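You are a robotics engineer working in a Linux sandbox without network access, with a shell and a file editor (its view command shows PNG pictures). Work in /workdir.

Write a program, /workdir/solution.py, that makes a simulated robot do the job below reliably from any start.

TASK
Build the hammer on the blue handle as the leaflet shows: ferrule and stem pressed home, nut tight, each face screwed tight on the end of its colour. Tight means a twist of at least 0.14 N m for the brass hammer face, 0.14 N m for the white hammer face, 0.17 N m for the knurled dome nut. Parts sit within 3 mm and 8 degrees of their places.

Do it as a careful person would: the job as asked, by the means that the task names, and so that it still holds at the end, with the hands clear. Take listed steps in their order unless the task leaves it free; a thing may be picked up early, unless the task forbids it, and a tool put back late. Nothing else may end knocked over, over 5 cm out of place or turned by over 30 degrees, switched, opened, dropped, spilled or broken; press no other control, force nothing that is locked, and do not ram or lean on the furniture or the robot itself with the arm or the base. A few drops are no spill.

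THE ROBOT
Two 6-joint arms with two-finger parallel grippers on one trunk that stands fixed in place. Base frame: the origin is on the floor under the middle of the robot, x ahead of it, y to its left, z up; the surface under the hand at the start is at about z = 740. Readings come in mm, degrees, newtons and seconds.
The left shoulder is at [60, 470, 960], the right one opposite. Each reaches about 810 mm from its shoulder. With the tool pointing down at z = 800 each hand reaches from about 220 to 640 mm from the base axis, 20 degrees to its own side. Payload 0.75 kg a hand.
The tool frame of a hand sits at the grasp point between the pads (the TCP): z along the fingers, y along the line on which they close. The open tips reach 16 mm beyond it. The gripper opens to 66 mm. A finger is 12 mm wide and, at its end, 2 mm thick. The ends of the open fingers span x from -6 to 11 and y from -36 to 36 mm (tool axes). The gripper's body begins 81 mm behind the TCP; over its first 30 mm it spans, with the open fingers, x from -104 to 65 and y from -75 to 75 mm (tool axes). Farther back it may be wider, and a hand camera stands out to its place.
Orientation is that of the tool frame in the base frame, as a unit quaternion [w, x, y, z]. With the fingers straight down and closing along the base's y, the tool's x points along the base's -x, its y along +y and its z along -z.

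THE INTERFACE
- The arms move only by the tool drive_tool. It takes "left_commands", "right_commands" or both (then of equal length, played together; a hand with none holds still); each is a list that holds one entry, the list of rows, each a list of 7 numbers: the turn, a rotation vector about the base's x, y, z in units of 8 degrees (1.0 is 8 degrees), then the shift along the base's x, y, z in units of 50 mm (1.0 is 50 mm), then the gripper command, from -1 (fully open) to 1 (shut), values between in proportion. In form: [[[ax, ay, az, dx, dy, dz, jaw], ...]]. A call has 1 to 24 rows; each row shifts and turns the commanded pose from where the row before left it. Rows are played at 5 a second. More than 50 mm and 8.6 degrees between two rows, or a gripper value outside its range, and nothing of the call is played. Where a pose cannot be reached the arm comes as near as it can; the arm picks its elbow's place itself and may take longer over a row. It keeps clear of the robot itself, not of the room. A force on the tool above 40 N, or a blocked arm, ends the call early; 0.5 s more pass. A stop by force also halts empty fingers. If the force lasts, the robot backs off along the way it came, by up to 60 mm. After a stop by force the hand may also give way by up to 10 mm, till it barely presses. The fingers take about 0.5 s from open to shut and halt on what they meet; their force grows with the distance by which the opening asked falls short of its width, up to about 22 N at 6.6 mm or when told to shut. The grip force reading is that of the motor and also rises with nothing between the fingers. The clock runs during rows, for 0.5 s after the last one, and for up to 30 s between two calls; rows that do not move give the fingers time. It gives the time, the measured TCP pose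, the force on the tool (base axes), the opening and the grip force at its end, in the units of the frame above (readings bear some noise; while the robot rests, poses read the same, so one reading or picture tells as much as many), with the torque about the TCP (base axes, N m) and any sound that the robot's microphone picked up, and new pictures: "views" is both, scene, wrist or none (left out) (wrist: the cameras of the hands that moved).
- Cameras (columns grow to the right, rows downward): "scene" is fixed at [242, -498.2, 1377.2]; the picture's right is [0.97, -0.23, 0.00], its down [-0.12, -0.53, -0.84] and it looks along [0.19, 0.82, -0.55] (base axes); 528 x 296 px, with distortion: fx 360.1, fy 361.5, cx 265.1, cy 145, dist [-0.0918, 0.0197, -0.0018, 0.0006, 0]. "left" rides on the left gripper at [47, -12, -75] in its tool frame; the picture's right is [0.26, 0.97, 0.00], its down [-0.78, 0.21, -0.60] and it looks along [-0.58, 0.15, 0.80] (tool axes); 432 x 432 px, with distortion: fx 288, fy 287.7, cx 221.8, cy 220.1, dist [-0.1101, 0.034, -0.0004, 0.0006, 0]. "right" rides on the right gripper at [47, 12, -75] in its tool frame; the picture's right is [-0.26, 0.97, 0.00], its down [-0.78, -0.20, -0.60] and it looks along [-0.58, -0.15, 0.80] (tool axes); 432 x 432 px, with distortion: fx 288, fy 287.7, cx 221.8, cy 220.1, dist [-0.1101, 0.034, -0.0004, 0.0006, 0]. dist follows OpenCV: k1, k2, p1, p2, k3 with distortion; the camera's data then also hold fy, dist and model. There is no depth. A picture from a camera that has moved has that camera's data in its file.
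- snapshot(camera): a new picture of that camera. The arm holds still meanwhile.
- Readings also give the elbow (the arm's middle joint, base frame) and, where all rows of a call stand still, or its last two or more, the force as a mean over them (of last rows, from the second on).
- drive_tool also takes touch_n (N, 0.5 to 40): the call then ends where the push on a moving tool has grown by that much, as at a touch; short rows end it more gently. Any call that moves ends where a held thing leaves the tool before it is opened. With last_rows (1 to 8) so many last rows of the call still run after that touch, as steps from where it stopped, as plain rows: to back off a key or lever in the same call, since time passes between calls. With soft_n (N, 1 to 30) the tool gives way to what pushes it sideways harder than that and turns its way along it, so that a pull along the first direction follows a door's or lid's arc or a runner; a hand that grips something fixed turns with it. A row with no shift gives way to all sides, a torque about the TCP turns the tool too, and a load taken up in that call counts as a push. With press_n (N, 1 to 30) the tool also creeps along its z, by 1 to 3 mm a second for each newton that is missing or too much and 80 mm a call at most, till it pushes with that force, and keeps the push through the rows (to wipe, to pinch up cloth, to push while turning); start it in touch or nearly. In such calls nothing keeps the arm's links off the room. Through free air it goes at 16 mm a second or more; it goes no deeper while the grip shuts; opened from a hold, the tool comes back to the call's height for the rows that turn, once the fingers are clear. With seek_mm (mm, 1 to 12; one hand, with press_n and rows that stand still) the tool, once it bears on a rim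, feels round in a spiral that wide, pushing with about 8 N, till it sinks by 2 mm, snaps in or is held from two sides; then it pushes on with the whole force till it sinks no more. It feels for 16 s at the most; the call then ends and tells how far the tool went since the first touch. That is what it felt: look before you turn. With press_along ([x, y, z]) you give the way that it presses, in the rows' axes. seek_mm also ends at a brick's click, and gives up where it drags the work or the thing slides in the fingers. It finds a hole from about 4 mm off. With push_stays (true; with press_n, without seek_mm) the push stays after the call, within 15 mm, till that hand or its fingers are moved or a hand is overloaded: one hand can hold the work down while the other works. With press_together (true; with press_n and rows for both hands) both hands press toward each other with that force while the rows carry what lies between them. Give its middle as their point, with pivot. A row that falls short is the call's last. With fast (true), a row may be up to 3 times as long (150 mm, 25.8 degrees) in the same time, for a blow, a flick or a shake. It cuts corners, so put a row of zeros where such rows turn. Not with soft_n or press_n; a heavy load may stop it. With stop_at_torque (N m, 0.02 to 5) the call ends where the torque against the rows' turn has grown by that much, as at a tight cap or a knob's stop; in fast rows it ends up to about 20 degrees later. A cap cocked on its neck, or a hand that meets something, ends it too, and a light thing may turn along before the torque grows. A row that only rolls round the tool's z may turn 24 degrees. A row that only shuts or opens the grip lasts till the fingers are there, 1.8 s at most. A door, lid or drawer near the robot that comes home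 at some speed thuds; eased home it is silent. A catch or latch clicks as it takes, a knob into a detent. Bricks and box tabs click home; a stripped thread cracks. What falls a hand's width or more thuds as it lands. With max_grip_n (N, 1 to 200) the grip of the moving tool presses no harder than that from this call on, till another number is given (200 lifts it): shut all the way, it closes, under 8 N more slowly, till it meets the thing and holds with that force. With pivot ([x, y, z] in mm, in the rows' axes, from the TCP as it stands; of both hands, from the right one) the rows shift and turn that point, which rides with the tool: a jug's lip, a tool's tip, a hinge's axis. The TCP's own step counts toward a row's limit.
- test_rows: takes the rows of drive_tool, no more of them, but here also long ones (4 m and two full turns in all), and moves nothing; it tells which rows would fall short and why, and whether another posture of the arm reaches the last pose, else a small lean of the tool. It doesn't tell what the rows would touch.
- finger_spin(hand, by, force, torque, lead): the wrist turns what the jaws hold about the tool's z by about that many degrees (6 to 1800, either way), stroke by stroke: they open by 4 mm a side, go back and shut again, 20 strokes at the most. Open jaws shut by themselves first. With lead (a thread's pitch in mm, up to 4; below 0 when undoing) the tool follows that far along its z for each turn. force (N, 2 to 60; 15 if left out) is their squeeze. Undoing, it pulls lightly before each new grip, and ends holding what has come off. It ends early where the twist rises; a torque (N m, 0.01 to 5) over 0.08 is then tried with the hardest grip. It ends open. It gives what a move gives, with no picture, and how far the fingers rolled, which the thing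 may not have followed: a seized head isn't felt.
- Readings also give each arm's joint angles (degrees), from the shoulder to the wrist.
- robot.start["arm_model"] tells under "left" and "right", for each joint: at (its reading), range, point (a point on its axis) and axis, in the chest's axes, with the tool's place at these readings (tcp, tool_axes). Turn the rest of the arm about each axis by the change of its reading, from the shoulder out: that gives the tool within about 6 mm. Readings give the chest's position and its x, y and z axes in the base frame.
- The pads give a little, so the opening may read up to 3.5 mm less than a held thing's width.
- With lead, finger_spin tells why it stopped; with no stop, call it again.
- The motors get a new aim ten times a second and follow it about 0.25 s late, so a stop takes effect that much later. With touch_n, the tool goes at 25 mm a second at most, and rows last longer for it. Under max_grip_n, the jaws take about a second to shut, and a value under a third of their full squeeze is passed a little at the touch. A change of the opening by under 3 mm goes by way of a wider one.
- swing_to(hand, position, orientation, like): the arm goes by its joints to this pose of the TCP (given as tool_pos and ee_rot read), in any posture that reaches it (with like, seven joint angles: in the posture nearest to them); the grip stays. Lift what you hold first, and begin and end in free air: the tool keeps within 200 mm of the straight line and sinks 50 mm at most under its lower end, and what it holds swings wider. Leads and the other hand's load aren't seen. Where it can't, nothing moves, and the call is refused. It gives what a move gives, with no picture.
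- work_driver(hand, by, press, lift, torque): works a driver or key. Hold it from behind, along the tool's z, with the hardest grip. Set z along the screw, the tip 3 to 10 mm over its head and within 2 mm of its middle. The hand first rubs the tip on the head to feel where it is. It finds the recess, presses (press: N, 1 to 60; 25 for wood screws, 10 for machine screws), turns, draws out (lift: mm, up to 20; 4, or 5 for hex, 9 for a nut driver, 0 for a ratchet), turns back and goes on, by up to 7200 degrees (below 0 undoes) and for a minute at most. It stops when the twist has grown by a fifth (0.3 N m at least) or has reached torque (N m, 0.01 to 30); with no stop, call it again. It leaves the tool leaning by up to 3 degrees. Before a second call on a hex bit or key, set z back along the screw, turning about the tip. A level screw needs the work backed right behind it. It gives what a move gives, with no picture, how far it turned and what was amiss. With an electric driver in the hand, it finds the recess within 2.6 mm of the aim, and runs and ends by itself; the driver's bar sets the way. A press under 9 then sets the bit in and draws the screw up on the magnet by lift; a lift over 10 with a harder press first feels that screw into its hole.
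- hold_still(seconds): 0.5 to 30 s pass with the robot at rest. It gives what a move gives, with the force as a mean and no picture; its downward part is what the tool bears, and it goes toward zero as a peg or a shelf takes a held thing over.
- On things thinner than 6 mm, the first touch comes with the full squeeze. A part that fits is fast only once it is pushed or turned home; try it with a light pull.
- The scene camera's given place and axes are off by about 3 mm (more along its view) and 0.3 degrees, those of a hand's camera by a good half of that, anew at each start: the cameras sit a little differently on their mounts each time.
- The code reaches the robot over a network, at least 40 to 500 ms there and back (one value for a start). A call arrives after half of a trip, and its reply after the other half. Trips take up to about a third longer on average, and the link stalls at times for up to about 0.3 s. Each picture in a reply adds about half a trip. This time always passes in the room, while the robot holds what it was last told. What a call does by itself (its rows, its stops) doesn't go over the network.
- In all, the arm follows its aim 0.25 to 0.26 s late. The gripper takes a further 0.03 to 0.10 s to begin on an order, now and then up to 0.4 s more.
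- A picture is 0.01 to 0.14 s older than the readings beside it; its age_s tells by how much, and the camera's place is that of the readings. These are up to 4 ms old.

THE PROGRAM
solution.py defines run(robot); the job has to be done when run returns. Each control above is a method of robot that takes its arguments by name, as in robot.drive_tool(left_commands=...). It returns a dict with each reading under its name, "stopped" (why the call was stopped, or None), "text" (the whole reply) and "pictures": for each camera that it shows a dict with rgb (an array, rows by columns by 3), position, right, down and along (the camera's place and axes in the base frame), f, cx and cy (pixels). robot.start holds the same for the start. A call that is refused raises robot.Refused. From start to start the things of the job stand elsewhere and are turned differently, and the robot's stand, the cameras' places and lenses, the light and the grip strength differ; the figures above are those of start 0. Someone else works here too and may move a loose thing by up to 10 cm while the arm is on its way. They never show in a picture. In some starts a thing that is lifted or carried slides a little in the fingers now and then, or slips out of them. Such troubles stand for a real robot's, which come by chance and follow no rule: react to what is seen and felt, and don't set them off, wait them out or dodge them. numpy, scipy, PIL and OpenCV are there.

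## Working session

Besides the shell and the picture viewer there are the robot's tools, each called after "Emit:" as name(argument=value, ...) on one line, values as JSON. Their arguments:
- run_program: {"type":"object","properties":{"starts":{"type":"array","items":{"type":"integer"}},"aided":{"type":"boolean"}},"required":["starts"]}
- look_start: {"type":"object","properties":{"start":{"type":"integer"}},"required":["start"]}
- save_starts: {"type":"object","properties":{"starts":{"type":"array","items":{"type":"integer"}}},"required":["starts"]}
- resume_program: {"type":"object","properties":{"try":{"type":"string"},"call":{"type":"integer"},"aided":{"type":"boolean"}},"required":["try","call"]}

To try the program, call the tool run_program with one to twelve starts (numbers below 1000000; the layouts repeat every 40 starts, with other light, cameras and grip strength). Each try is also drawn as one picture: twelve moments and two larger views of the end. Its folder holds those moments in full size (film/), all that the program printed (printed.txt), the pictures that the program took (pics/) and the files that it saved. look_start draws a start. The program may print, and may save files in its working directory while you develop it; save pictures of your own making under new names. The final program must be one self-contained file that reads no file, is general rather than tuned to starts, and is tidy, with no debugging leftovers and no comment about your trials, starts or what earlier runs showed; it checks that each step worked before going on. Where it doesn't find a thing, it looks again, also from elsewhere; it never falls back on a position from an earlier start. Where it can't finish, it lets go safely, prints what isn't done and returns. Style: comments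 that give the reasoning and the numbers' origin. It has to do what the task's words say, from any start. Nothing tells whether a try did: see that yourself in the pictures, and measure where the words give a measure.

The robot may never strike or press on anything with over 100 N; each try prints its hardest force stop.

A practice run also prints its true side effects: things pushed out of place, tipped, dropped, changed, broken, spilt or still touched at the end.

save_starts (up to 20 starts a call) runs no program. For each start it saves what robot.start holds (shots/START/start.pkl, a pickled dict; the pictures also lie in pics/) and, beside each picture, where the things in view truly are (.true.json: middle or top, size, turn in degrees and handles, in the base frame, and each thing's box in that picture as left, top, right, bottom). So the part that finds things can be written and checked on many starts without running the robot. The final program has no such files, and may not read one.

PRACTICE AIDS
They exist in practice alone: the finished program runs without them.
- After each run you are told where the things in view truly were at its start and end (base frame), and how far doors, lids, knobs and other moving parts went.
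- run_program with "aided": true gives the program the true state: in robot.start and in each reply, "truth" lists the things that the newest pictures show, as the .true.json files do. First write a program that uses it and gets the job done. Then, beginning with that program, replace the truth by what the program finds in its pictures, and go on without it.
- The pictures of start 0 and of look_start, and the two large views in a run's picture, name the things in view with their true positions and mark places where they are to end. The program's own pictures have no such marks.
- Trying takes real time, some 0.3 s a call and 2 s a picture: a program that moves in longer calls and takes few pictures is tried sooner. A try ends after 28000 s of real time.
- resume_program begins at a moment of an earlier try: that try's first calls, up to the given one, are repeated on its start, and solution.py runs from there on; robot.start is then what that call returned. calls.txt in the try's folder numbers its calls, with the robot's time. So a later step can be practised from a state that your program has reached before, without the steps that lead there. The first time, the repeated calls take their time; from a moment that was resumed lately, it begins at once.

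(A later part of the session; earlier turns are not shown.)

```bash
cd /workdir && cat src/a_geometry.py src/b_shapes.py src/c_vision.py
```

```text
"""Builds the leaflet's hammer on the blue handle.

Lengths are in mm, angles in degrees, poses are 4x4 matrices. All work is planned in the bench
frame: origin where the handle's axis meets the top of the parts board, x toward the leaflet, z up.
"""
import itertools
import re
from collections import deque, namedtuple
from copy import copy
from functools import cached_property, lru_cache

import cv2
import numpy as np
from numpy.linalg import inv, norm
from scipy.sparse.csgraph import dijkstra
from scipy.spatial import ConvexHull
from scipy.spatial.transform import Rotation


class Trouble(Exception):
    """A step did not work; the message says what was seen or felt."""


# ------------------------------------------------------------------------------------ geometry

X, Y, Z = np.eye(3)


def unit(vector):
    return vector / (norm(vector, axis=-1, keepdims=True) + 1e-12)


def angle(a, b):
    return np.degrees(np.arccos(np.clip(np.sum(unit(a) * unit(b), axis=-1), -1, 1)))


def grid(*axes):
    return np.array(list(itertools.product(*axes)), float)


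def pose(rotation, position):
    rotation, position = np.asarray(rotation, float), np.asarray(position, float)
    out = np.zeros(np.broadcast_shapes(rotation.shape[:-2], position.shape[:-1]) + (4, 4))
    out[..., :3, :3], out[..., :3, 3], out[..., 3, 3] = rotation, position, 1
    return out


def shift(vector):
    return pose(np.eye(3), vector)


def turn(axis, degrees=1.0):
    """The turn about an axis through the origin; an array of angles gives an array of poses."""
    vector = np.radians(np.asarray(degrees, float)[..., None] * axis)
    matrix = Rotation.from_rotvec(vector.reshape(-1, 3)).as_matrix()
    return pose(matrix.reshape(vector.shape[:-1] + (3, 3)), np.zeros(3))


def twist(six):
    """The pose made of a shift (first three numbers) and a rotation vector (last three)."""
    six = np.asarray(six, float)
    return shift(six[..., :3]) @ turn(six[..., 3:])


def untwist(poses):
    vector = Rotation.from_matrix(poses[..., :3, :3].reshape(-1, 3, 3)).as_rotvec(degrees=True)
    return np.concatenate([poses[..., :3, 3], vector.reshape(poses.shape[:-2] + (3,))], axis=-1)


def frame(origin, z, x_hint=None):
    """A pose with the given z axis, whose x axis is as near to the hint as can be."""
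    z = unit(np.asarray(z, float))
    if x_hint is None:
        x_hint = X if abs(z[0]) < 0.9 else Y
    y = unit(np.cross(z, x_hint))
    return pose(np.stack(np.broadcast_arrays(np.cross(y, z), y, z), axis=-1), origin)


def apply(poses, points):
    """Moves a point or a list of points by a pose, or by each of an array of poses."""
    points = np.asarray(points, float)
    moved = np.atleast_2d(points) @ np.swapaxes(poses[..., :3, :3], -1, -2) + poses[..., None, :3, 3]
    return moved[..., 0, :] if points.ndim == 1 else moved


def between(start, end, fractions):
    """Poses on the straight way from one pose to another."""
    return start @ twist(np.asarray(fractions)[..., None] * untwist(inv(start) @ end))


class Solid:
    """A convex body, kept as the planes of its faces."""

    def __init__(self, corners):
        self.corners = np.asarray(corners, float)
        self.planes = np.unique(ConvexHull(self.corners).equations.round(5), axis=0)

    @classmethod
    def box(cls, xs, ys, zs):
        return cls(grid(xs, ys, zs))

    @classmethod
    def cylinder(cls, radius, zs, x=0.0, y=0.0):
        around = np.radians(np.arange(0, 360, 30))
        return cls([(x + radius * np.cos(a), y + radius * np.sin(a), z) for a in around for z in zs])

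    def moved(self, by):
        other = object.__new__(Solid)
        other.corners, other.planes = apply(by, self.corners), self.planes @ inv(by)
        return other

    def distance(self, points):
        """Negative inside; outside it never overrates the gap."""
        heights = self.planes[:, :3] @ points.reshape(-1, 3).T + self.planes[:, 3:]
        return heights.max(axis=0).reshape(points.shape[:-1])

    def hides(self, eye, points, grow=0.0):
        """Which of the sight lines from the eye to the points pass through the body."""
        start = self.planes[:, :3] @ eye + self.planes[:, 3] - grow
        slope = (points - eye) @ self.planes[:, :3].T
        crossing = -start / np.where(abs(slope) < 1e-9, 1e-9, slope)
        enters = np.where(slope <= -1e-9, crossing, 0).max(axis=-1)
        leaves = np.where(slope > -1e-9, crossing, 1).min(axis=-1)
        return np.maximum(enters, 0) < np.minimum(leaves, 1)

    def skin(self, spacing):
        """Points about that far apart all over the surface, the corners among them."""
        points = [self.corners]
        for a, b, c in self.corners[ConvexHull(self.corners).simplices]:
            n = int(2 * max(norm(b - a), norm(c - a), norm(c - b)) / spacing) + 1
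            i, j = np.triu_indices(n + 1)
            points.append(a + np.outer(i, b - a) / n + np.outer(n - j, c - a) / n)
        points = np.concatenate(points)
        first = np.unique(np.floor(points / spacing), axis=0, return_index=True)[1]
        return points[np.union1d(first, np.arange(len(self.corners)))]


def gaps(points, solids, limit):
    """The distance from each point to the nearest of the solids, up to the limit."""
    columns = np.ascontiguousarray(points.reshape(-1, 3).T)
    out = np.full(columns.shape[1], float(limit))
    for solid in solids:
        low, high = solid.corners.min(axis=0) - limit, solid.corners.max(axis=0) + limit
        near = np.flatnonzero(np.all((columns > low[:, None]) & (columns < high[:, None]), axis=0))
        if len(near):
            out[near] = np.minimum(out[near], solid.distance(columns[:, near].T))
    return out.reshape(points.shape[:-1])
# -------------------------------------------------------------------------------------- shapes
# Sizes not given by the task were measured by fitting these shapes to calibrated hand pictures.
# A shape's outline(eye) gives the edge points seen from there, their directions (the shape lies
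# to the left of them in the picture) and, for each, the colour channel that rises outward.

ANY, BRIGHTER, BLUER, GREENER, REDDER = range(5)

TABLE_Z, MAT_Z = -14.0, -12.0
BOARD = (-135, 115), (-230, 230), (-10.5, 0)
MAT = (-155, 300), (-250.2, 250.2), (TABLE_Z, MAT_Z)
LIP = (107, 115), (-230, 230), (0, 21.6)
BLOCK = (-40.15, 40.15), (-50.15, 50.15), (0, 36.3)
HOLDER = (25, 65), (135, 195), (0, 30)
HANDLE_TOP = 153.5


def line(a, b, count, trim=0.0):
    a, b = np.array(a, float), np.array(b, float)
    along = trim + (1 - 2 * trim) * (np.arange(count) + 0.5) / count
    return a + np.outer(along, b - a), np.tile(unit(b - a), (count, 1))


def circle(radius, z, count):
    around = 2 * np.pi * np.arange(count) / count
    cos, sin = np.cos(around), np.sin(around)
    return np.c_[radius * cos, radius * sin, np.full(count, z)], np.c_[-sin, cos, 0 * cos]


def box_outline(box, eye, counts):
    """The edges of a box between a face that looks at the eye and one that does not."""
    pieces = [(np.zeros((0, 3)), np.zeros((0, 3)))]
    for k, high_i, high_j in itertools.product(range(3), (0, 1), (0, 1)):
        i, j = (k + 1) % 3, (k + 2) % 3
        sees_i = (eye[i] > box[i][high_i]) == high_i
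        sees_j = (eye[j] > box[j][high_j]) == high_j
        if counts[k] and sees_i != sees_j:
            ends = np.zeros((2, 3))
            ends[:, i], ends[:, j], ends[:, k] = box[i][high_i], box[j][high_j], box[k]
            pieces.append(line(*(ends if (high_i == high_j) == sees_i else ends[::-1]), counts[k]))
    return joined(pieces)


def joined(pieces):
    return tuple(np.concatenate(column) for column in zip(*pieces))


def chosen(points, directions, keep, channel):
    return points[keep], directions[keep], np.full(len(points), channel)[keep]


class Turned:
    """A shape of revolution about z, given by (radius, height) from bottom to top, outside and in the bore.

    A third number marks a corner that is sharp enough to show as a line even when both its sides are seen.
    """
    MARCH = np.array([0.4, 1, 2, 3.5, *np.arange(5.5, 45, 2.5)])  # steps along a sight line

    def __init__(self, outside, bore=(), channel=ANY):
        self.outside, self.bore = (np.array([p[:2] for p in side], float).reshape(-1, 2) for side in (outside, bore))
        self.channel = channel
        self.radius, self.length = self.outside.max(axis=0)
        ring = [*outside, *(bore[::-1] or [(0, self.length), (0, outside[0][1])])]
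        self.corners, self.sharp = np.array([p[:2] for p in ring], float), np.array([len(p) > 2 for p in ring])
        self.sides = np.roll(self.corners, -1, axis=0) - self.corners
        self.normals = unit(self.sides)[:, ::-1] * (1, -1)
        # Points round each corner, and stations along each side, about 1.5 mm apart.
        counts = np.rint(4 * self.corners[:, 0]).astype(int)
        self.of_corner = np.repeat(np.arange(len(ring)), counts)
        self.around = np.concatenate([2 * np.pi * np.arange(n) / max(n, 1) for n in counts])
        counts = np.rint(norm(self.sides, axis=1) / 1.5).astype(int)
        self.of_side = np.repeat(np.arange(len(ring)), counts)
        along = np.concatenate([(np.arange(n) + 0.5) / max(n, 1) for n in counts])
        self.stations = self.corners[self.of_side] + along[:, None] * self.sides[self.of_side]

    def radius_at(self, heights):
        return np.interp(heights, self.outside[:, 1], self.outside[:, 0], left=0, right=0)

    def contains(self, points):
        radii, heights = np.hypot(points[..., 0], points[..., 1]), points[..., 2]
        hollow = np.interp(heights, self.bore[:, 1], self.bore[:, 0], left=0, right=0) if len(self.bore) else 0
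        return (radii >= hollow + 0.02) & (radii < self.radius_at(heights) - 0.02)

    def hides(self, eye, points):
        return self.contains(points + self.MARCH[:, None, None] * unit(eye - points)).any(axis=0)

    def outline(self, eye):
        def swept(flat, around):
            return np.c_[flat[:, 0] * np.cos(around), flat[:, 0] * np.sin(around), flat[:, 1]]

        points = swept(self.corners[self.of_corner], self.around)
        before, after = (swept(self.normals[self.of_corner - k], self.around) for k in (1, 0))
        facing = np.array([np.sum(normal * unit(eye - points), axis=1) for normal in (before, after)])
        rim = facing.prod(axis=0) < 0
        keep = rim | (self.sharp[self.of_corner] & (facing.min(axis=0) > 0.15))
        tangents = np.c_[-np.sin(self.around), np.cos(self.around), 0 * self.around]
        outer = rim & (self.of_corner < len(self.outside))
        pieces = [(points[keep], tangents[keep], (before + after)[keep], outer[keep])]
        # Along a side, the sight line grazes where it is square to the normal.
        normals = self.normals[self.of_side]
        cosine = ((self.stations[:, 0] - normals[:, 1] * (eye[2] - self.stations[:, 1]) / (normals[:, 0] + 1e-9))
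                  / (norm(eye[:2]) + 1e-9))
        keep = (abs(cosine) < 0.97) & (normals[:, 0] > 0)
        for side in (1, -1):
            around = np.arctan2(eye[1], eye[0]) + side * np.arccos(cosine[keep])
            pieces.append((swept(self.stations[keep], around), swept(unit(self.sides)[self.of_side][keep], around),
                           swept(normals[keep], around), np.ones(len(around), bool)))
        points, directions, outward, outer = joined(pieces)
        directions *= np.where(np.sum(np.cross(points - eye, directions) * outward, axis=1) > 0, 1, -1)[:, None]
        return chosen(points, directions, ~self.hides(eye, points), np.where(outer, self.channel, ANY))


class Head:
    """The hammer head: a block drilled along z, standing on z = 0, with its white end toward +y."""
    BLOCK = (-14, 14), (-13, 13), (0, 26)
    AXIS_HEIGHT, SEAT, STUD_TIP = 13.0, 24.7, 32.0
    radius, length = 14.0, 26.0
    block = Solid.box(*BLOCK)
    end = Turned([(12.35, 13), (12.35, 20.8, 1), (12.35, SEAT, 1), (4, SEAT + 0.01), (4, 31), (3.3, STUD_TIP, 1)])
    ends = frame(AXIS_HEIGHT * Z, Y), frame(AXIS_HEIGHT * Z, -Y)

    @classmethod
    def outline(cls, eye):
        pieces = [chosen(*box_outline(cls.BLOCK, eye, (16, 14, 14)), slice(None), ANY),
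                  chosen(*circle(5.2, cls.length * (eye[2] > 0), 24), slice(None), ANY)]
        for end in cls.ends:
            points, directions, channels = cls.end.outline(apply(inv(end), eye))
            pieces.append((apply(end, points), directions @ end[:3, :3].T, channels))
        points, directions, channels = joined(pieces)
        return chosen(points, directions, ~cls.hides(eye, points), channels)

    @classmethod
    def hides(cls, eye, points):
        return np.any([cls.block.hides(eye, points, -0.1)]
                      + [cls.end.hides(apply(inv(end), eye), apply(inv(end), points)) for end in cls.ends], axis=0)


# A part's z axis points away from what it is put on, and z = 0 is the end that goes on first.
NECK = Turned([(14, 120.5), (13.5, 140.2), (12.7, 141.5), (10.4, 141.51), (10.4, 152.7), (9.7, HANDLE_TOP)],
              [(7.2, 120.5), (7.3, 152.7, 1), (8, HANDLE_TOP)], REDDER)
FERRULE = Turned([(13.6, 0), (13.9, 0.3), (13.95, 10.8), (13.1, 11.6)],
                 [(11.5, 0), (10.9, 0.7), (10.95, 10.7, 1), (11.7, 11.6)], BLUER)
STEM = Turned([(6.3, 0), (7, 0.7), (7, 29.9), (13.5, 29.91), (13.5, 33.1, 1), (4.87, 33.11), (4.87, 90), (3.9, 90.5),
               (3.9, 103), (3, 104, 1)])
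SLEEVE = Turned([(11.6, 0, 1), (11.6, 2.7), (8.5, 10), (8.5, 28), (10.6, 32), (10.6, 34, 1)],
                [(6, 0), (5.35, 0.8, 1), (5.35, 33.2, 1), (6, 34)])
NUT = Turned([(11.85, 0, 1), (11.85, 12, 1), (9.2, 15.3), (5, 17.5), (0, 18)],
             [(4.2, 0), (3.4, 0.8, 1), (3.4, 13), (0, 13.01)])
FACE_BORE = [(4.15, 0), (3.3, 0.9, 1), (3.3, 9), (0, 9.01)]
BRASS_FACE = Turned([(13.55, 0), (13.9, 0.55, 1), (14, 15.3), (12.45, 17.3, 1)], FACE_BORE, BLUER)
WHITE_FACE = Turned([(13.55, 0), (13.95, 0.55, 1), (14, 15.3), (13.1, 16.7), (11.5, 17.3)], FACE_BORE)


class Bench:
    """What stands fast: mat, parts board, steel block and handle. The cameras locate by it."""
    board, lip, block = Solid.box(*BOARD), Solid.box(*LIP), Solid.box(*BLOCK)
    handle = Solid.cylinder(15, (36, 141))
    neck = Solid.cylinder(11, (141, HANDLE_TOP))
    table, mat = Solid.box((-190, 500), (-900, 900), (-60, TABLE_Z)), Solid.box(*MAT)
    holder = Solid.box(*HOLDER)
    wall = Solid.box((-900, 900), (570, 700), (-60, 900))
    bottles, cloths = Solid.box((-130, 400), (-900, -350), (-60, 80)), Solid.box((-130, 400), (320, 900), (-60, 55))
    floors = [table, mat, board]
    fixtures = [lip, block, holder, wall, bottles, cloths]

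    @classmethod
    def outline(cls, eye):
        def clear(points, *solids):
            return ~np.any([s.hides(eye, points, 3) for s in solids + (cls.handle, cls.neck)], axis=0)

        pieces = []
        p, d = box_outline(BOARD, eye, (24, 40, 0))
        pieces.append(chosen(p, d, clear(p, cls.block) & (p[:, 0] < 100), BLUER))
        p, d = box_outline(LIP, eye, (0, 40, 0))
< truncated lines 321-337 >
...back by 30 degrees."""
    solid = Solid.box((-3, 150), (-215, 215), (-12, 300))

    @staticmethod
    def stood(x, yaw=0.0):
        return shift((x, 0, -5)) @ turn(Z, yaw) @ turn(Y, 30)

    @staticmethod
    def outline(eye):
        corners = [(0, -210, 250), (0, -210, 0), (0, 210, 0), (0, 210, 250)]
        return chosen(*joined([line(a, b, 30) for a, b in zip(corners, corners[1:])]), slice(None), ANY)


class Hand:
    """The gripper at one opening, in the tool frame. A finger's y counts from its pad."""
    TIP = 16.1
    PAD_X = 3.5  # the middle of the fingertip
    BLADE = [(8.6, -0.3, TIP), (-1.2, -0.3, TIP), (8.6, 2.4, TIP), (-1.2, 2.4, TIP), (19.5, 5, -38),
             (19.5, 26, -38), (-21, 26, -38), *grid((-30, 19.5), (7.6, 26), (-62,))]
    KNUCKLE = [(x, y, z) for x, z in ((19, -38), (25, -44), (27, -50), (25, -57), (19, -61)) for y in (5.5, 26)]
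    SLIDER = grid((-28, 20), (7.3, 30), (-60, -85))
    RAIL = Solid.box((-30, 30), (-75, 75), (-115, -81))
    CAMERA = Solid.box((30, 66), (-26, 26), (-100, -68))
    BRACKET = Solid.box((-108, -40), (-36, 36), (-165, -92))
    MOTOR = Solid.box((-45, 32), (-36, 36), (-225, -115))

    def __init__(self, opening):
        self.opening = opening
        self.fingers = [Solid((np.array(piece) + Y * opening / 2) * (1, side, 1))
                        for piece in (self.BLADE, self.KNUCKLE, self.SLIDER) for side in (1, -1)]
        self.solids = self.fingers + [self.RAIL, self.CAMERA, self.BRACKET, self.MOTOR]

    @staticmethod
    @lru_cache(maxsize=None)
    def at(opening):
        return Hand(opening)

    @cached_property
    def skin(self):
        """Points all over the hand, and the berth that each needs: more where its place is less sure."""
        points = np.concatenate([solid.skin(9 if k < 2 else 26) for k, solid in enumerate(self.solids)])
        return points, np.interp(-points[:, 2], (0, 100), (0, 2))

    def outline(self, eye):
        p, d = joined([line((19.4, 26.05, -38), (8.55, 2.44, self.TIP), 24, 0.06),
                       line((8.55, -0.27, self.TIP), (-1.15, -0.27, self.TIP), 8, 0.16),
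                       line((-1.15, -0.27, self.TIP), (-27.8, 7.3, -56), 24, 0.02)])
        p, mirror = p + Y * self.opening / 2, np.array([1, -1, 1])
        return chosen(np.r_[p, p * mirror], np.r_[d, -d * mirror], slice(None), BRIGHTER)
# -------------------------------------------------------------------------------------- vision

class View:
    """One picture, the pose of its camera, and the solids that may stand in the way."""

    def __init__(self, picture):
        self.rgb = np.asarray(picture["rgb"])
        self.focal = np.array([picture["f"], picture.get("fy", picture["f"])])
        self.centre = np.array([picture["cx"], picture["cy"]])
        self.distortion = np.array(picture.get("dist", np.zeros(5)), float)
        self.pose = frame(picture["position"], picture["along"], picture["right"])
        self.size = np.array(self.rgb.shape[1::-1])
        self.screens, self.fingers = [], []  # the fingers are kept in the camera's own frame

    @property
    def eye(self):
        return self.pose[:3, 3]

    def pixels(self, local):
        """Pixels of points in the camera's frame; far outside the picture for those behind it."""
        x, y = np.moveaxis(local[..., :2] / np.maximum(local[..., 2:], 1e-3), -1, 0).clip(-3, 3)
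        k1, k2, p1, p2, k3 = self.distortion
        r2 = np.minimum(x * x + y * y, 1.6)
        gain = 1 + r2 * (k1 + r2 * (k2 + r2 * k3))
        return self.centre + self.focal * np.stack([x * gain + 2 * p1 * x * y + p2 * (r2 + 2 * x * x),
                                                    y * gain + 2 * p2 * x * y + p1 * (r2 + 2 * y * y)], axis=-1)

    def project(self, points):
        return self.pixels((points - self.eye) @ self.pose[:3, :3])

    def rays(self, pixels):
        matrix = np.r_[np.c_[np.diag(self.focal), self.centre], [Z]]
        flat = cv2.undistortPoints(pixels.reshape(-1, 1, 2).astype(float), matrix, self.distortion)[:, 0]
        return unit(np.c_[flat, np.ones(len(flat))] @ self.pose[:3, :3].T).reshape(pixels.shape[:-1] + (3,))

    def sees(self, points, screens=()):
        pixels = self.project(points)
        seen = np.all((pixels > 4) & (pixels < self.size - 5), axis=-1)
        for solid in (*[finger.moved(self.pose) for finger in self.fingers], *self.screens, *screens):
            seen[seen] = ~solid.hides(self.eye, points[seen], 0.8)
        return seen

    def normals(self, points, directions):
        along = unit(self.project(points + 0.1 * directions) - self.project(points))
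        return np.stack([-along[..., 1], along[..., 0]], axis=-1)

    @cached_property
    def light(self):
        """The picture with its gamma undone: only there does blur leave an edge in its place."""
        return ((self.rgb / 255.0) ** 2.2).astype(np.float32)

    @cached_property
    def channels(self):
        """Log brightness and log colour ratios, whose steps do not depend on light or colour cast."""
        red, green, blue = np.moveaxis(np.log(cv2.GaussianBlur(self.rgb.astype(np.float32), (0, 0), 0.7) + 12), 2, 0)
        return {BRIGHTER: (red + green) / 2, BLUER: 2 * (blue - red),
                GREENER: 3 * green - 1.5 * (red + blue), REDDER: red - blue}

    @cached_property
    def contours(self):
        """Each pixel's edge as a vector up to 1 long, at twice the angle of its normal, so that signs drop out."""
        root = cv2.GaussianBlur(np.sqrt(self.light), (0, 0), 0.8)
        across, down = cv2.Sobel(root, -1, 1, 0) / 8, cv2.Sobel(root, -1, 0, 1) / 8
        doubled = np.dstack([(across ** 2 - down ** 2).sum(axis=2), 2 * (across * down).sum(axis=2)])
        size = norm(doubled, axis=2)
        # Set against grain and against its strongest neighbour, so a strong edge is no wider than a weak one.
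        return doubled / (cv2.dilate(size, np.ones((3, 3))) + 0.015 ** 2)[..., None]

    def edges(self, pixels, normals, channels, reach):
        """How far along each normal the best edge within reach lies, and its strength (0 to 1)."""
        offset, strength = np.zeros(len(pixels)), np.zeros(len(pixels))
        for channel in np.unique(channels):
            these = channels == channel
            at, normal, span, rough, sure = pixels[these], normals[these], reach, 0.0, 1.0
            if channel != ANY:
                step = profile_steps(self.channels[channel], at, normal, reach)[0][..., 0]
                rough, sure = best_peak(step, step / 0.1, reach)
                at, span = at + normal * rough[:, None], 2
            step, level = profile_steps(self.light, at, normal, span)
            step = norm(step, axis=2)
            # Grain grows with the root of the light; 0.08 is some five times what it gives.
            fine, clear = best_peak(step, step / (np.sqrt(level.mean(axis=2)) + 0.05) / 0.08, span)
            offset[these], strength[these] = rough + fine, np.sqrt(sure * clear) if channel != ANY else clear
        return offset, strength


def sample(image, pixels):
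    """The picture's values at a two-dimensional array of pixels."""
    pixels = pixels.astype(np.float32)
    values = cv2.remap(image, pixels[..., 0], pixels[..., 1], cv2.INTER_LINEAR, borderMode=cv2.BORDER_REPLICATE)
    return np.atleast_3d(values)


def profile_steps(image, pixels, normals, reach):
    """The change per pixel and the level along each normal, at half pixels, over 3 pixels' width."""
    line_pixels = pixels[:, None] + np.arange(-reach - 1, reach + 1.1, 0.5)[:, None] * normals[:, None]
    aside = np.stack([-normals[:, 1], normals[:, 0]], axis=1)[:, None]
    profile = sum(sample(image, line_pixels + k * aside) for k in (-1, 0, 1)) / 3
    return profile[:, 2:] - profile[:, :-2], profile[:, 1:-1]


def best_peak(step, strength, reach):
    places = np.arange(-reach, reach + 0.1, 0.5)
    before, here, after = step[:, :-2], step[:, 1:-1], step[:, 2:]
    strength = np.where((here >= before) & (here > after), strength[:, 1:-1].clip(0, 2), 0)
    pick = np.arange(len(step)), (strength * np.exp(-(places / reach) ** 2)).argmax(axis=1)
    bend = np.minimum(before[pick] - 2 * here[pick] + after[pick], -1e-9)
    return places[pick[1]] + (0.25 * (before[pick] - after[pick]) / bend).clip(-1, 1), strength[pick].clip(0, 1)


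class Fit:
    """Moves a shape till its outline lies on the edges in the views.

    The move is a twist about the pivot, whose covariance is known beforehand. After the fit,
    pose is the shape's, move the twist, information what the pictures alone say about it,
    count the number of outline points in sight, and support the share of them on an edge.
    """
    NOISE = 0.5  # px; twice the scatter of single edge points, as neighbours share their errors

    def __init__(self, shape, start, views, covariance, reaches, pivot=None, screens=(), first=None):
        pivot = start if pivot is None else pivot
        prior = inv(covariance)
        self.pose = start if first is None else first
        self.move = untwist(inv(pivot) @ self.pose @ inv(start) @ pivot)
        for reach in reaches:
            moved_pivot = pivot @ shift(self.move[:3])
            slopes, offsets, strengths = joined([self.measure(shape, v, moved_pivot, reach, screens) for v in views])
            step, scale = np.zeros(6), max(reach / 4, 0.5)
            for _ in range(4):
                miss = offsets - slopes @ step
                weights = strengths / (1 + (miss / scale) ** 2) / max(self.NOISE, scale) ** 2
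                self.information = slopes.T @ (slopes * weights[:, None])
                step = np.linalg.solve(self.information + prior, slopes.T @ (weights * offsets) - prior @ self.move)
            self.move = np.r_[self.move[:3] + step[:3], untwist(turn(step[3:]) @ turn(self.move[3:]))[3:]]
            self.pose = pivot @ twist(self.move) @ inv(pivot) @ start
        self.count = len(offsets)
        self.support = np.sum(strengths * np.exp(-(offsets - slopes @ step) ** 2 / 2)) / max(self.count, 1)
        self.covariance = inv(self.information + prior)

    def measure(self, shape, view, pivot, reach, screens):
        """For each outline point in sight: its pixel shift per unit of twist, and the edge near it."""
        points, directions, channels = shape.outline(apply(inv(self.pose), view.eye))
        points, directions = apply(self.pose, points), directions @ self.pose[:3, :3].T
        seen = view.sees(points, screens)
        if not seen.any():
            return np.zeros((0, 6)), np.zeros(0), np.zeros(0)
        points = points[seen]
        pixels, normals = view.project(points), view.normals(points, directions[seen])
        nudged = apply(pivot @ NUDGES @ inv(pivot), points)
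        slopes = np.sum((view.project(nudged) - pixels) * normals, axis=2).T / NUDGE
        return (slopes, *view.edges(pixels, normals, channels[seen], reach))


NUDGE = 0.01
NUDGES = twist(NUDGE * np.eye(6))


def scan(shape, poses, offsets, views, blur=1.0):
    """For each pose, shifted by each offset: how well the shape's outline lies along contours (up to 1)."""
    scores, counts = np.zeros((len(poses), len(offsets))), np.full((len(poses), 1), 10.0)
    for view in views:
        contours = cv2.GaussianBlur(view.contours, (0, 0), blur)
        for k, start in enumerate(poses):
            points, directions, _ = shape.outline(apply(inv(start), view.eye))
            points, directions = apply(start, points), directions @ start[:3, :3].T
            seen = view.sees(points)
            if seen.any():
                u, v = view.normals(points[seen], directions[seen]).T
                found = sample(contours, view.project(points[seen] + offsets[:, None]))
                scores[k] += found[..., 0] @ (u * u - v * v) + found[..., 1] @ (2 * u * v)
                counts[k] += seen.sum()
    return scores / counts


def peaks(scores, poses, offsets, count):
    """The best poses of a scan that differ from one another by 3 mm or 12 degrees."""
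    found = []
    for flat in np.argsort(-scores, axis=None)[:400]:
        candidate = shift(offsets[flat % len(offsets)]) @ poses[flat // len(offsets)]
        if all(norm((candidate - other)[:3] * (10, 10, 10, 1)) > 3 for other in found):
            found.append(candidate)
            if len(found) == count:
                break
    return found


def search_near(shape, start, views, covariance):
    """A fit that first scans round the start, twice as far as the covariance suggests."""
    offsets = grid(*[np.linspace(-2, 2, 1 + 2 * int(2 * d)) * d * (d >= 0.5) for d in np.sqrt(np.diag(covariance)[:3])])
    offsets = offsets @ start[:3, :3].T
    starts = [start, *peaks(scan(shape, [start], offsets, views), [start], offsets, 3)]
    return max((Fit(shape, start, views, covariance, (4, 3, 2, 2), first=first) for first in starts),
               key=lambda fit: fit.support)


def spread(mm, degrees):
    """The covariance of a pose that may be that far off; each is one number or three."""
    return np.diag(np.r_[np.broadcast_to(mm, 3), np.broadcast_to(degrees, 3)] ** 2.0)


def best_camera(view, cameras, blur):
    """Of many poses of the camera, the one from which the bench's outline best matches the picture."""
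    slopes = np.zeros((len(view.channels) + 1, *(view.size[::-1] + 2), 2), np.float32)
    for channel, image in view.channels.items():
        slope = np.dstack([cv2.Sobel(image, -1, 1, 0), cv2.Sobel(image, -1, 0, 1)]) / 8
        size = norm(slope, axis=2, keepdims=True)
        slopes[channel, 1:-1, 1:-1] = cv2.GaussianBlur(slope * size / (size ** 2 + 0.01), (0, 0), blur)
    points, directions, channels = Bench.outline(cameras[:, :3, 3].mean(axis=0))
    scores = []
    for some in np.array_split(inv(cameras), len(cameras) // 1000 + 1):
        pixels = view.pixels(apply(some, points))
        along = unit(view.pixels(apply(some, points + directions)) - pixels)
        u, v = np.moveaxis(np.clip(np.rint(pixels).astype(int) + 1, 0, view.size + 1), -1, 0)
        slope = slopes[channels, v, u]
        scores.append(np.sum(slope[..., 1] * along[..., 0] - slope[..., 0] * along[..., 1], axis=1))
    return cameras[np.concatenate(scores).argmax()]


def find_bench(view, table_height):
    """The bench's pose in the frame of the view's camera pose, with the fit that proves it."""
    middle, camera = np.array([450.0, 0.0, 0.0]), view.pose
    # First all that the arms can reach, then the neighbourhood of the best match.
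    for span, step, blur in (((250, 350, 30), (12, 12, 5), 3), ((12, 12, 5), (3, 3, 1), 1.5)):
        places = middle + grid(*[np.arange(-a, a + 1, b) for a, b in zip(span, step)])
        benches = shift(places * (1, 1, 0) + Z * (table_height - TABLE_Z)) @ turn(Z, places[:, 2])
        bench = camera @ inv(best_camera(view, inv(benches) @ camera, blur))
        middle = untwist(bench)[[0, 1, 5]]
    return Fit(Bench, bench, [view], spread((10, 10, 3), (0.3, 0.3, 2)), (4, 3, 2))
```

```bash
cd /workdir && sed -n 165,192p src/b_shapes.py; cat src/d_linkage.py src/e_arm.py
```

```text
    @classmethod
    def outline(cls, eye):
        def clear(points, *solids):
            return ~np.any([s.hides(eye, points, 3) for s in solids + (cls.handle, cls.neck)], axis=0)

        pieces = []
        p, d = box_outline(BOARD, eye, (24, 40, 0))
        pieces.append(chosen(p, d, clear(p, cls.block) & (p[:, 0] < 100), BLUER))
        p, d = box_outline(LIP, eye, (0, 40, 0))
        pieces.append(chosen(p, d, clear(p, cls.block) & (p[:, 2] > 5) & (p[:, 0] > 110), BLUER))
        p, d = box_outline(MAT, eye, (20, 20, 0))
        pieces.append(chosen(p, d, clear(p, cls.block, cls.board) & (p[:, 0] < 120), GREENER))
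        p, d = box_outline(BLOCK, eye, (12, 14, 5))
        pieces.append(chosen(p, d, clear(p), BRIGHTER))
        return joined(pieces)

    @staticmethod
    def height(points):
        """The level of board, mat or table under these points."""
        def over(box):
            return np.all([(box[k][0] < points[..., k]) & (points[..., k] < box[k][1]) for k in (0, 1)], axis=0)
        return np.where(over(BOARD), 0.0, np.where(over(MAT), MAT_Z, TABLE_Z))


class Leaflet:
    """An A3 sheet on a stand, from the middle of its lower edge; it leans back by 30 degrees."""
    solid = Solid.box((-3, 150), (-215, 215), (-12, 300))

# ---------------------------------------------------------------------------------- kinematics
# Both arms are alike. The link sizes are those of robot.start["arm_model"]; the angles here all
# count counter-clockwise about the link's own z or y, and poses are taken from the shoulder.

UPPER_ARM, FOREARM, WRIST_TO_TCP = np.array([60.0, 0.0, 300.0]), 300.0, 199.7
# The joints' ranges less a margin. The elbow stays short of straight (11), the wrist's bend away
# from 0, where its two rolls swap, and the upper arm does not lean back into the robot's stand.
JOINT_LOW = np.array([-100.0, -14.0, 28.0, -168.0, 14.0, -168.0])
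JOINT_HIGH = np.array([100.0, 68.0, 160.0, 168.0, 119.0, 168.0])


def links(joints):
    """The poses of upper arm, forearm and tool."""
    a = np.moveaxis(np.asarray(joints, float), -1, 0)
    upper = turn(Z, a[0]) @ turn(Y, a[1])
    fore = upper @ shift(UPPER_ARM) @ turn(Y, a[2]) @ turn(Z, a[3])
    return upper, fore, fore @ shift(FOREARM * Z) @ turn(Y, a[4]) @ turn(Z, a[5]) @ shift(WRIST_TO_TCP * Z)


def joints_for(tool):
    """The angles that give this pose with the elbow up; beyond reach the elbow comes out straight."""
    wrist = tool[..., :3, 3] - WRIST_TO_TCP * tool[..., :3, 2]
    length, crank = norm(UPPER_ARM), np.arctan2(UPPER_ARM[0], UPPER_ARM[2])
    bend = np.arccos(np.clip((norm(wrist, axis=-1) ** 2 - length ** 2 - FOREARM ** 2) / (2 * length * FOREARM), -1, 1))
    lean = (np.arctan2(norm(wrist[..., :2], axis=-1), wrist[..., 2])
            - np.arctan2(FOREARM * np.sin(bend), length + FOREARM * np.cos(bend)))
    arm = np.degrees([np.arctan2(wrist[..., 1], wrist[..., 0]), lean - crank, bend + crank])
    rest = turn(Y, -arm[1] - arm[2]) @ turn(Z, -arm[0]) @ tool
    hand = np.degrees([np.arctan2(rest[..., 1, 2], rest[..., 0, 2]), np.arccos(np.clip(rest[..., 2, 2], -1, 1)),
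                       np.arctan2(rest[..., 2, 1], -rest[..., 2, 0])])
    return np.moveaxis(np.r_[arm, hand], 0, -1)


def leeway(joints):
    """How far the joint nearest to its limit is from it."""
    return np.minimum(joints - JOINT_LOW, JOINT_HIGH - joints).min(axis=-1)


class Calibration:
    """Where an arm's tool truly is in the bench frame, learnt from its camera's sightings of the bench.

    The error has 18 parts: a twist of the shoulder, a zero for each joint and a twist of the tool.
    """
    PRIOR = np.diag(np.r_[15, 15, 15, 0.7, 0.7, 2, 1, 1, 1, 4, 4, 4, 1.5, 1.5, 2.5, 0.3, 0.3, 0.3] ** -2.0)
    REST = spread(0.4, 0.08)  # what those parts leave unexplained

    def __init__(self, shoulder):
        self.shoulder = shoulder
        self.error, self.covariance = np.zeros(18), inv(self.PRIOR)
        self.sightings = []

    def links(self, joints, error=None):
        error = self.error if error is None else error
        root = self.shoulder @ twist(error[..., :6])
        upper, fore, tool = links(joints + error[..., 6:12])
        return root @ upper, root @ fore, root @ tool @ twist(error[..., 12:])

    def tool(self, joints, error=None):
        return self.links(joints, error)[2]

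    def joints(self, tool):
        root = self.shoulder @ twist(self.error[:6])
        return joints_for(inv(root) @ tool @ inv(twist(self.error[12:]))) - self.error[6:12]

    def slopes(self, joints):
        """The tool's twist, in its own frame, per unit of each part of the error."""
        nudged = self.tool(joints[..., None, :], self.error + NUDGE * np.eye(18))
        return np.swapaxes(untwist(inv(self.tool(joints))[..., None, :, :] @ nudged), -1, -2) / NUDGE

    def doubt(self, joints):
        """The covariance of the tool's pose."""
        slopes = self.slopes(joints)
        return slopes @ self.covariance @ slopes.T + self.REST

    def add(self, joints, tool, information):
        """Takes in one sighting. One that disagrees with the others loses its weight."""
        self.sightings.append((joints, tool, np.linalg.solve(np.eye(6) + information @ self.REST, information)))
        joints, tools, information = map(np.array, zip(*self.sightings))
        for tolerance in (1e4, 100, 15, 15):
            miss, slopes = untwist(inv(self.tool(joints)) @ tools), self.slopes(joints)
            surprise = np.einsum("ni,nij,nj->n", miss, information, miss)
            weighted = information @ slopes / (1 + surprise / tolerance)[:, None, None]
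            self.covariance = inv(np.einsum("nij,nik->jk", slopes, weighted) + self.PRIOR)
            self.error = self.error + self.covariance @ (np.einsum("ni,nij->j", miss, weighted) - self.PRIOR @ self.error)
# ---------------------------------------------------------------------------------------- arms

WIDE_OPEN = 66


class Arm:
    """One arm with its gripper and camera. Poses given to it are true ones, in the bench frame."""
    # By how much each joint's command leads it when it comes to rest from a falling and from a
    # rising move. Friction and weight cause this; the arm refines the numbers with every move.
    LEAD = np.array([[-0.25, -1.8, -0.9, -0.15, -0.2, -0.3], [0.25, -0.5, -0.4, 0.15, 0.2, 0.3]])
    FOREARM_POINTS, LINK_RADIUS = np.outer(np.linspace(0, FOREARM, 9), Z), 45
    UPPER_SOLID = Solid.box((-45, 105), (-50, 50), (0, 345))
    FORE_SOLID = Solid.box((-45, 45), (-45, 45), (-30, FOREARM + 30))
    TRAVEL_GAP = 25
    STIFFNESS = np.array([43, 265, 227, 10, 37, 10])  # N m per radian, from force readings against leads

    def __init__(self, cell, name, shoulder):
        self.cell, self.name, self.shoulder = cell, name, shoulder
        self.calibration = Calibration(inv(cell.bench) @ shoulder)
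        self.command, self.lead, self.rising = self.joints, self.LEAD.copy(), np.zeros(6, int)
        self.jaw = -1.0
        self.mount = inv(self.read_pose) @ View(cell.reply["pictures"][name]).pose
        self.views = deque(maxlen=12)
        self.held, self.grip = None, None  # the part in the hand, and its pose in the tool frame

    # Readings

    def reading(self, key):
        return np.array(self.cell.reply[f"{self.name}_{key}"])

    @property
    def read_pose(self):
        return pose(Rotation.from_quat(np.roll(self.reading("ee_rot"), -1)).as_matrix(), self.reading("tool_pos"))

    @property
    def joints(self):
        return joints_for(inv(self.shoulder) @ self.read_pose)

    @property
    def tool(self):
        return self.calibration.tool(self.joints)

    @property
    def opening(self):
        return float(self.reading("gripper_width"))

    @property
    def other(self):
        return next(arm for arm in self.cell.arms if arm is not self)

    # Room to move

    def solids(self, joints=None):
        upper, fore, tool = self.calibration.links(self.joints if joints is None else joints)
        load = [solid.moved(self.grip) for solid in self.held.solids] if self.held else []
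        return ([solid.moved(tool) for solid in Hand.at(round(self.opening)).solids + load]
                + [self.UPPER_SOLID.moved(upper), self.FORE_SOLID.moved(fore)])

    def clearance(self, joints, solids, opening=None, load=()):
        """The least gap between the solids and forearm, hand or load (points in the tool frame)."""
        _, fore, tool = self.calibration.links(joints)
        points, berth = Hand.at(round(self.opening if opening is None else opening)).skin
        points, berth = np.vstack([points, *load]), np.r_[berth, np.zeros(len(load))]
        hand = gaps(apply(tool, points), solids, self.TRAVEL_GAP + 6) - berth
        arm = gaps(apply(fore, self.FOREARM_POINTS), solids, self.TRAVEL_GAP + self.LINK_RADIUS + 1) - self.LINK_RADIUS
        return np.minimum(hand.min(axis=-1), arm.min(axis=-1))

    def awkwardness(self, tools, solids, opening):
        """A cost for each column of tool poses, passed one after the other; infinite where they cannot be."""
        joints = self.calibration.joints(tools)
        slack, gap = leeway(joints).min(axis=0), np.full(joints.shape[1], -99.0)
        slack[np.ptp(joints, axis=0).max(axis=1) > 90] = -1  # the wrist would flip on the way
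        if np.any(slack > 0):
            gap[slack > 0] = self.clearance(joints[:, slack > 0], solids, opening).min(axis=0)
        cost = risk(gap) + np.exp(-slack.clip(0) / 6) + sweep(joints[0], self.joints) / 4000
        return np.where(gap > -0.5, cost, np.inf)

    def route(self, goal):
        """Joint postures that lead to the goal clear of everything; less clear only near the two ends."""
        start, solids = self.joints, self.cell.solids() + self.other.solids()
        load = apply(self.grip, self.held.skin) if self.held else ()
        ends = np.array([start, goal])
        end_gaps = self.clearance(ends, solids, load=load)

        def is_free(a, b, widening):
            path = np.linspace(a, b, int(sweep(a, b) / 20) + 3)
            needed = np.min(end_gaps - 2 + widening * sweep(path[:, None], ends), axis=1).clip(None, self.TRAVEL_GAP)
            return all(np.all(self.clearance(path[k::3], solids, load=load) >= needed[k::3]) for k in range(3))

        if is_free(start, goal, 0.15):
            return [goal]
        random, tools = np.random.default_rng(0), self.calibration.tool(ends)
        steps = shift(np.outer([30, 70, 120, 190], Z))[:, None]
        away = self.calibration.joints(np.r_[steps @ tools, tools @ inv(steps)])
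        about = start + random.random((100, 1)) * (goal - start) + random.normal((0, -15, 0, 0, 0, 0), 18, (100, 6))
        stops = np.r_[away.reshape(-1, 6), about].clip(JOINT_LOW, JOINT_HIGH)
        stops = np.r_[ends, stops[self.clearance(stops, solids, load=load) >= min(*end_gaps, self.TRAVEL_GAP)]]
        for widening in (0.15, 0.02):
            chain = shortest_chain(sweep(stops[:, None], stops) + 40, lambda i, j: is_free(stops[i], stops[j], widening))
            if chain:
                return list(stops[chain[1:]])
        raise Trouble(f"the {self.name} arm finds no free way")

    # Motion

    def play(self, commands, rest=0, **options):
        """Sends commanded postures as rows, then that many rows of rest. Gives the last reply."""
        commands = np.array([self.command, *commands])
        poses = links(commands)[2]
        turns = untwist(poses[1:] @ inv(poses[:-1]))[:, 3:] / 8
        rows = np.r_[np.c_[turns, np.diff(poses[:, :3, 3], axis=0) / 50], np.zeros((rest, 6))]
        rows = np.diff((np.cumsum(rows, axis=0) / 2).round(3) * 2, axis=0, prepend=0)
        rows = np.c_[rows, np.full(len(rows), self.jaw)]
        self.command = commands[-1]
        for some in np.array_split(rows, (len(rows) - 1) // 24 + 1):
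            reply = self.cell.call("drive_tool", **{f"{self.name}_commands": [some.tolist()]}, **options)
            if reply["stopped"]:
                self.command = self.joints
                if not options:
                    raise Trouble(reply["stopped"])
                break
        return reply

    def follow(self, postures, mm=40.0, degrees=7.0, rest=3, free=True, **options):
        """Moves through joint postures at that much a row, with each joint's command leading it."""
        start, commands, command = self.joints, [], self.command
        path = paced(np.array([start, *postures]), mm, degrees)
        extreme, moving = start, np.zeros(6, bool)
        for joints in path:
            moves = abs(joints - extreme) > 0.08
            self.rising = np.where(moves, joints > extreme, self.rising)
            extreme, moving = np.where(moves, joints, extreme), moving | moves
            wanted = np.where(moving, joints + self.lead[self.rising, range(6)], command)
            commands += list(paced(np.array([command, wanted]), 48, 8.3))
            command = wanted
        reply = self.play(commands, rest, **options)
        if free and not reply["stopped"]:
            self.learn_lead(start)
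        return reply

    def learn_lead(self, start):
        side, now = (self.rising, range(6)), self.joints
        surplus = (self.command - now).clip(self.LEAD[0] - 0.8, self.LEAD[1] + 0.8) - self.lead[side]
        # A joint that stuck tells only that it needs at least this lead.
        surplus[(abs(now - start) < 0.06) & ((surplus > 0) != self.rising)] = 0
        surplus /= 2  # the motors' aims scatter by a third of a degree
        self.lead[side] += surplus
        # After a long move it is the weight that has changed, which shifts both leads alike.
        self.lead[1 - self.rising, range(6)] += surplus * min(sweep(start, now) / 60, 1)
        band = np.diff(self.lead, axis=0)[0].clip(*np.outer((0.4, 2), np.diff(self.LEAD, axis=0)))
        self.lead[1 - self.rising, range(6)] = self.lead[side] - (2 * self.rising - 1) * band

    def travel(self, goal):
        """Goes to a pose or a posture by a free way."""
        goal = self.calibration.joints(goal) if np.ndim(goal) == 2 else np.asarray(goal, float)
        self.follow(self.route(goal), rest=4)

    def glide(self, goal, mm=10.0, **options):
        """Goes to a pose on the straight way."""
        return self.follow(self.calibration.joints(between(self.tool, goal, np.linspace(0.1, 1, 10))), mm, 4, **options)

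    def aim(self, command):
        """Sets the commanded posture outright. Rows only add to it, and each with a millimetre's scatter."""
        goal = self.shoulder @ links(command)[2]
        self.cell.call("swing_to", hand=self.name, position=goal[:3, 3].tolist(),
                       orientation=np.roll(Rotation.from_matrix(goal[:3, :3]).as_quat(), 1).tolist(),
                       like=self.reading("joint angles").tolist())
        self.command = command

    def place(self, point, line):
        """Where a point of the tool is in a pose's frame, and its shift there for a degree of each joint."""
        here, *moved = apply(inv(line) @ self.calibration.tool(self.joints + np.eye(7, 6, -1) / 10), point)
        return here, 10 * (moved - here).T

    def bend(self, point, line):
        """The turn of the wrist that brings the point onto the pose's z axis; the wrist sticks least."""
        here, slopes = self.place(point, line)
        return np.r_[0, 0, 0, np.linalg.lstsq(slopes[:2, 3:5], -here[:2], rcond=0.2)[0].clip(-1.5, 1.5), 0]

    def centre(self, point, line, within, tries=4):
        for _ in range(tries):
            if norm(self.place(point, line)[0][:2]) > within:
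                self.play([self.command + 0.8 * self.bend(point, line)], rest=1)

    def stroke(self, point, line):
        """The joints' turns that take the point 1 mm down the pose's z axis: by the shoulder alone where it can."""
        slopes = self.place(point, line)[1]
        if angle(slopes[:, 1], -Z) < 12:
            return np.eye(6)[1] / -slopes[2, 1]
        return self.calibration.joints(shift(-line[:3, 2]) @ self.tool) - self.joints

    def advance(self, point, line, level):
        """A short move along the pose's z axis, till the point would be at that level."""
        way = self.place(point, line)[0][2] - level
        self.follow([self.joints + way * self.stroke(point, line)], 5, free=False)

    def peck(self, point, line, way):
        """Draws back that far, corrects the aim while clear, and comes on again."""
        back = -way * self.stroke(point, line)
        back += np.sign(back) * (abs(back) > 0.1) * np.diff(self.lead, axis=0)[0]
        bend = 0.7 * self.bend(point, line)
        self.play(self.command + np.outer([0.5, 1, 1, 1, 1, 0.45, 0.2, 0], back) + np.outer([0, 0, 0, 1, 1, 1, 1, 1], bend), 2)

    def push(self, point, line, newtons):
        """Presses down the pose's z axis. Each joint is wound up by its share, so the tool keeps its lean."""
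        torques = -newtons * np.degrees(self.place(point, line)[1][2]) / 1000
        wind = np.degrees(torques / self.STIFFNESS)
        goal = self.joints + wind + self.lead.mean(axis=0) + np.diff(self.lead, axis=0)[0] * wind.clip(-0.5, 0.5)
        return self.play(np.linspace(self.command, goal, 5)[1:], rest=2)

    def open(self, width):
        self.jaw = 1 - 2 * min(width, WIDE_OPEN) / WIDE_OPEN
        self.play([self.command], rest=2)

    # Sight

    def snapshot(self):
        view = View(self.cell.call("snapshot", camera=self.name)["pictures"][self.name])
        view.joints, view.pose, view.screens = self.joints, self.tool @ self.mount, self.other.solids()
        view.fingers = [finger.moved(inv(self.mount)) for finger in Hand.at(round(self.opening)).fingers]
        self.views.append(view)
        return view

    def look(self):
        """A picture, which also refines the calibration."""
        view = self.snapshot()
        self.sight_bench(view)
        return view

    def sight_bench(self, view):
        tool, doubt = self.calibration.tool(view.joints), self.calibration.doubt(view.joints)
        view.pose, reaches = tool @ self.mount, (4, 2, 2)
        slack = np.sqrt(np.trace(doubt[3:, 3:]) + np.trace(doubt[:3, :3]) / 25)  # 5 mm look like a degree
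        if slack > 0.5:
            span = min(3 * slack, 10)
            pans = np.arange(-span, span, 0.75)
            view.pose = best_camera(view, view.pose @ turn(grid(pans, pans, pans[::2])), 3)
            tool, doubt, reaches = view.pose @ inv(self.mount), spread(2 * span, span / 2), (10, 7, 4, 2, 2)
        fit = Fit(Bench, np.eye(4), [view], 9 * doubt, reaches, tool, self.cell.loose_solids() + self.cell.hammer_solids())
        if fit.count * fit.support > 15 and fit.support > 0.45:
            self.calibration.add(view.joints, inv(fit.pose) @ tool, fit.information)
        for earlier in self.views:
            earlier.pose = self.calibration.tool(earlier.joints) @ self.mount
        return fit

    def sight_load(self):
        """Sees how the part lies in the fingers: it may have slid along the pads or swung between them."""
        part, view = self.held, self.look()
        if self.opening < min(part.width / 2, 5):
            raise Trouble(f"the {part.name} is no longer in the {self.name} hand")
        pivot = self.tool @ shift(apply(self.grip, part.hold))
        poses = pivot @ turn(Y, np.arange(-24, 25, 4)) @ inv(pivot) @ self.tool @ self.grip
        slides = grid(np.arange(-8, 8, 0.7), [0], np.arange(-6, part.approach / 3.5, 0.7)) @ pivot[:3, :3].T
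        starts = [self.tool @ self.grip, *peaks(scan(part.shape, poses, slides, [view]), poses, slides, 6)]
        fit = max((Fit(part.shape, start, [view], spread((2, 0.5, 2), (3, 6, 2)), (4, 3, 2, 2), pivot) for start in starts),
                  key=lambda fit: fit.support - 0.005 * norm(apply(fit.pose, part.hold) - pivot[:3, 3]))
        if fit.support > 0.55:
            self.grip = inv(self.tool) @ fit.pose
        return fit

    def find_mount(self, views):
        """Finds the camera's true place on the hand by the open fingers, which are in every picture."""
        hand, bare = Hand.at(WIDE_OPEN), [copy(view) for view in views]
        for view in bare:
            view.pose, view.screens, view.fingers = self.mount, [], []
        fit = Fit(hand, np.eye(4), bare, spread(3, 0.3), (14, 8, 4, 2, 2), self.mount)
        self.mount = inv(fit.pose) @ self.mount
        for view in views:
            view.fingers = [finger.moved(inv(self.mount)) for finger in hand.fingers]
        return fit


def risk(gap):
    """The cost of passing that close. A unit of cost stands for about one failure in a hundred."""
    return 20 * np.exp(-np.maximum(gap, -1) / 2)


def sweep(a, b):
    """About how far the hand's farthest-moving point goes between two postures."""
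    return norm((a - b) * (9, 9, 7, 3.5, 3.5, 2), axis=-1)  # mm for each degree of each joint


def shortest_chain(lengths, is_free):
    """The stops from 0 to 1: the shortest chain is tried, and a blocked leg struck out, till one is free."""
    known_free = set()
    for _ in range(400):
        before, chain = dijkstra(lengths, indices=0, return_predecessors=True)[1], [1]
        while chain[0] > 0:
            chain.insert(0, before[chain[0]])
        if chain[0] < 0:
            break
        for leg in zip(chain, chain[1:]):
            if leg not in known_free and not is_free(*leg):
                lengths[leg] = lengths[leg[::-1]] = 0
                break
            known_free.add(leg)
        else:
            return chain
    return None


def paced(postures, mm, degrees):
    """Postures along a path, the first left out, with at most that much tool motion between them."""
    dense = np.concatenate([np.linspace(a, b, int(sweep(a, b) / 15) + 2) for a, b in zip(postures, postures[1:])])
    tools = links(dense)[2]
    steps = untwist(inv(tools[:-1]) @ tools[1:])
    rows = np.r_[0, np.cumsum(np.maximum(norm(steps[:, :3], axis=1) / mm, norm(steps[:, 3:], axis=1) / degrees))]
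    marks = np.linspace(0, rows[-1], int(rows[-1]) + 2)[1:]
    return np.stack([np.interp(marks, rows, column) for column in dense.T], axis=1)
```

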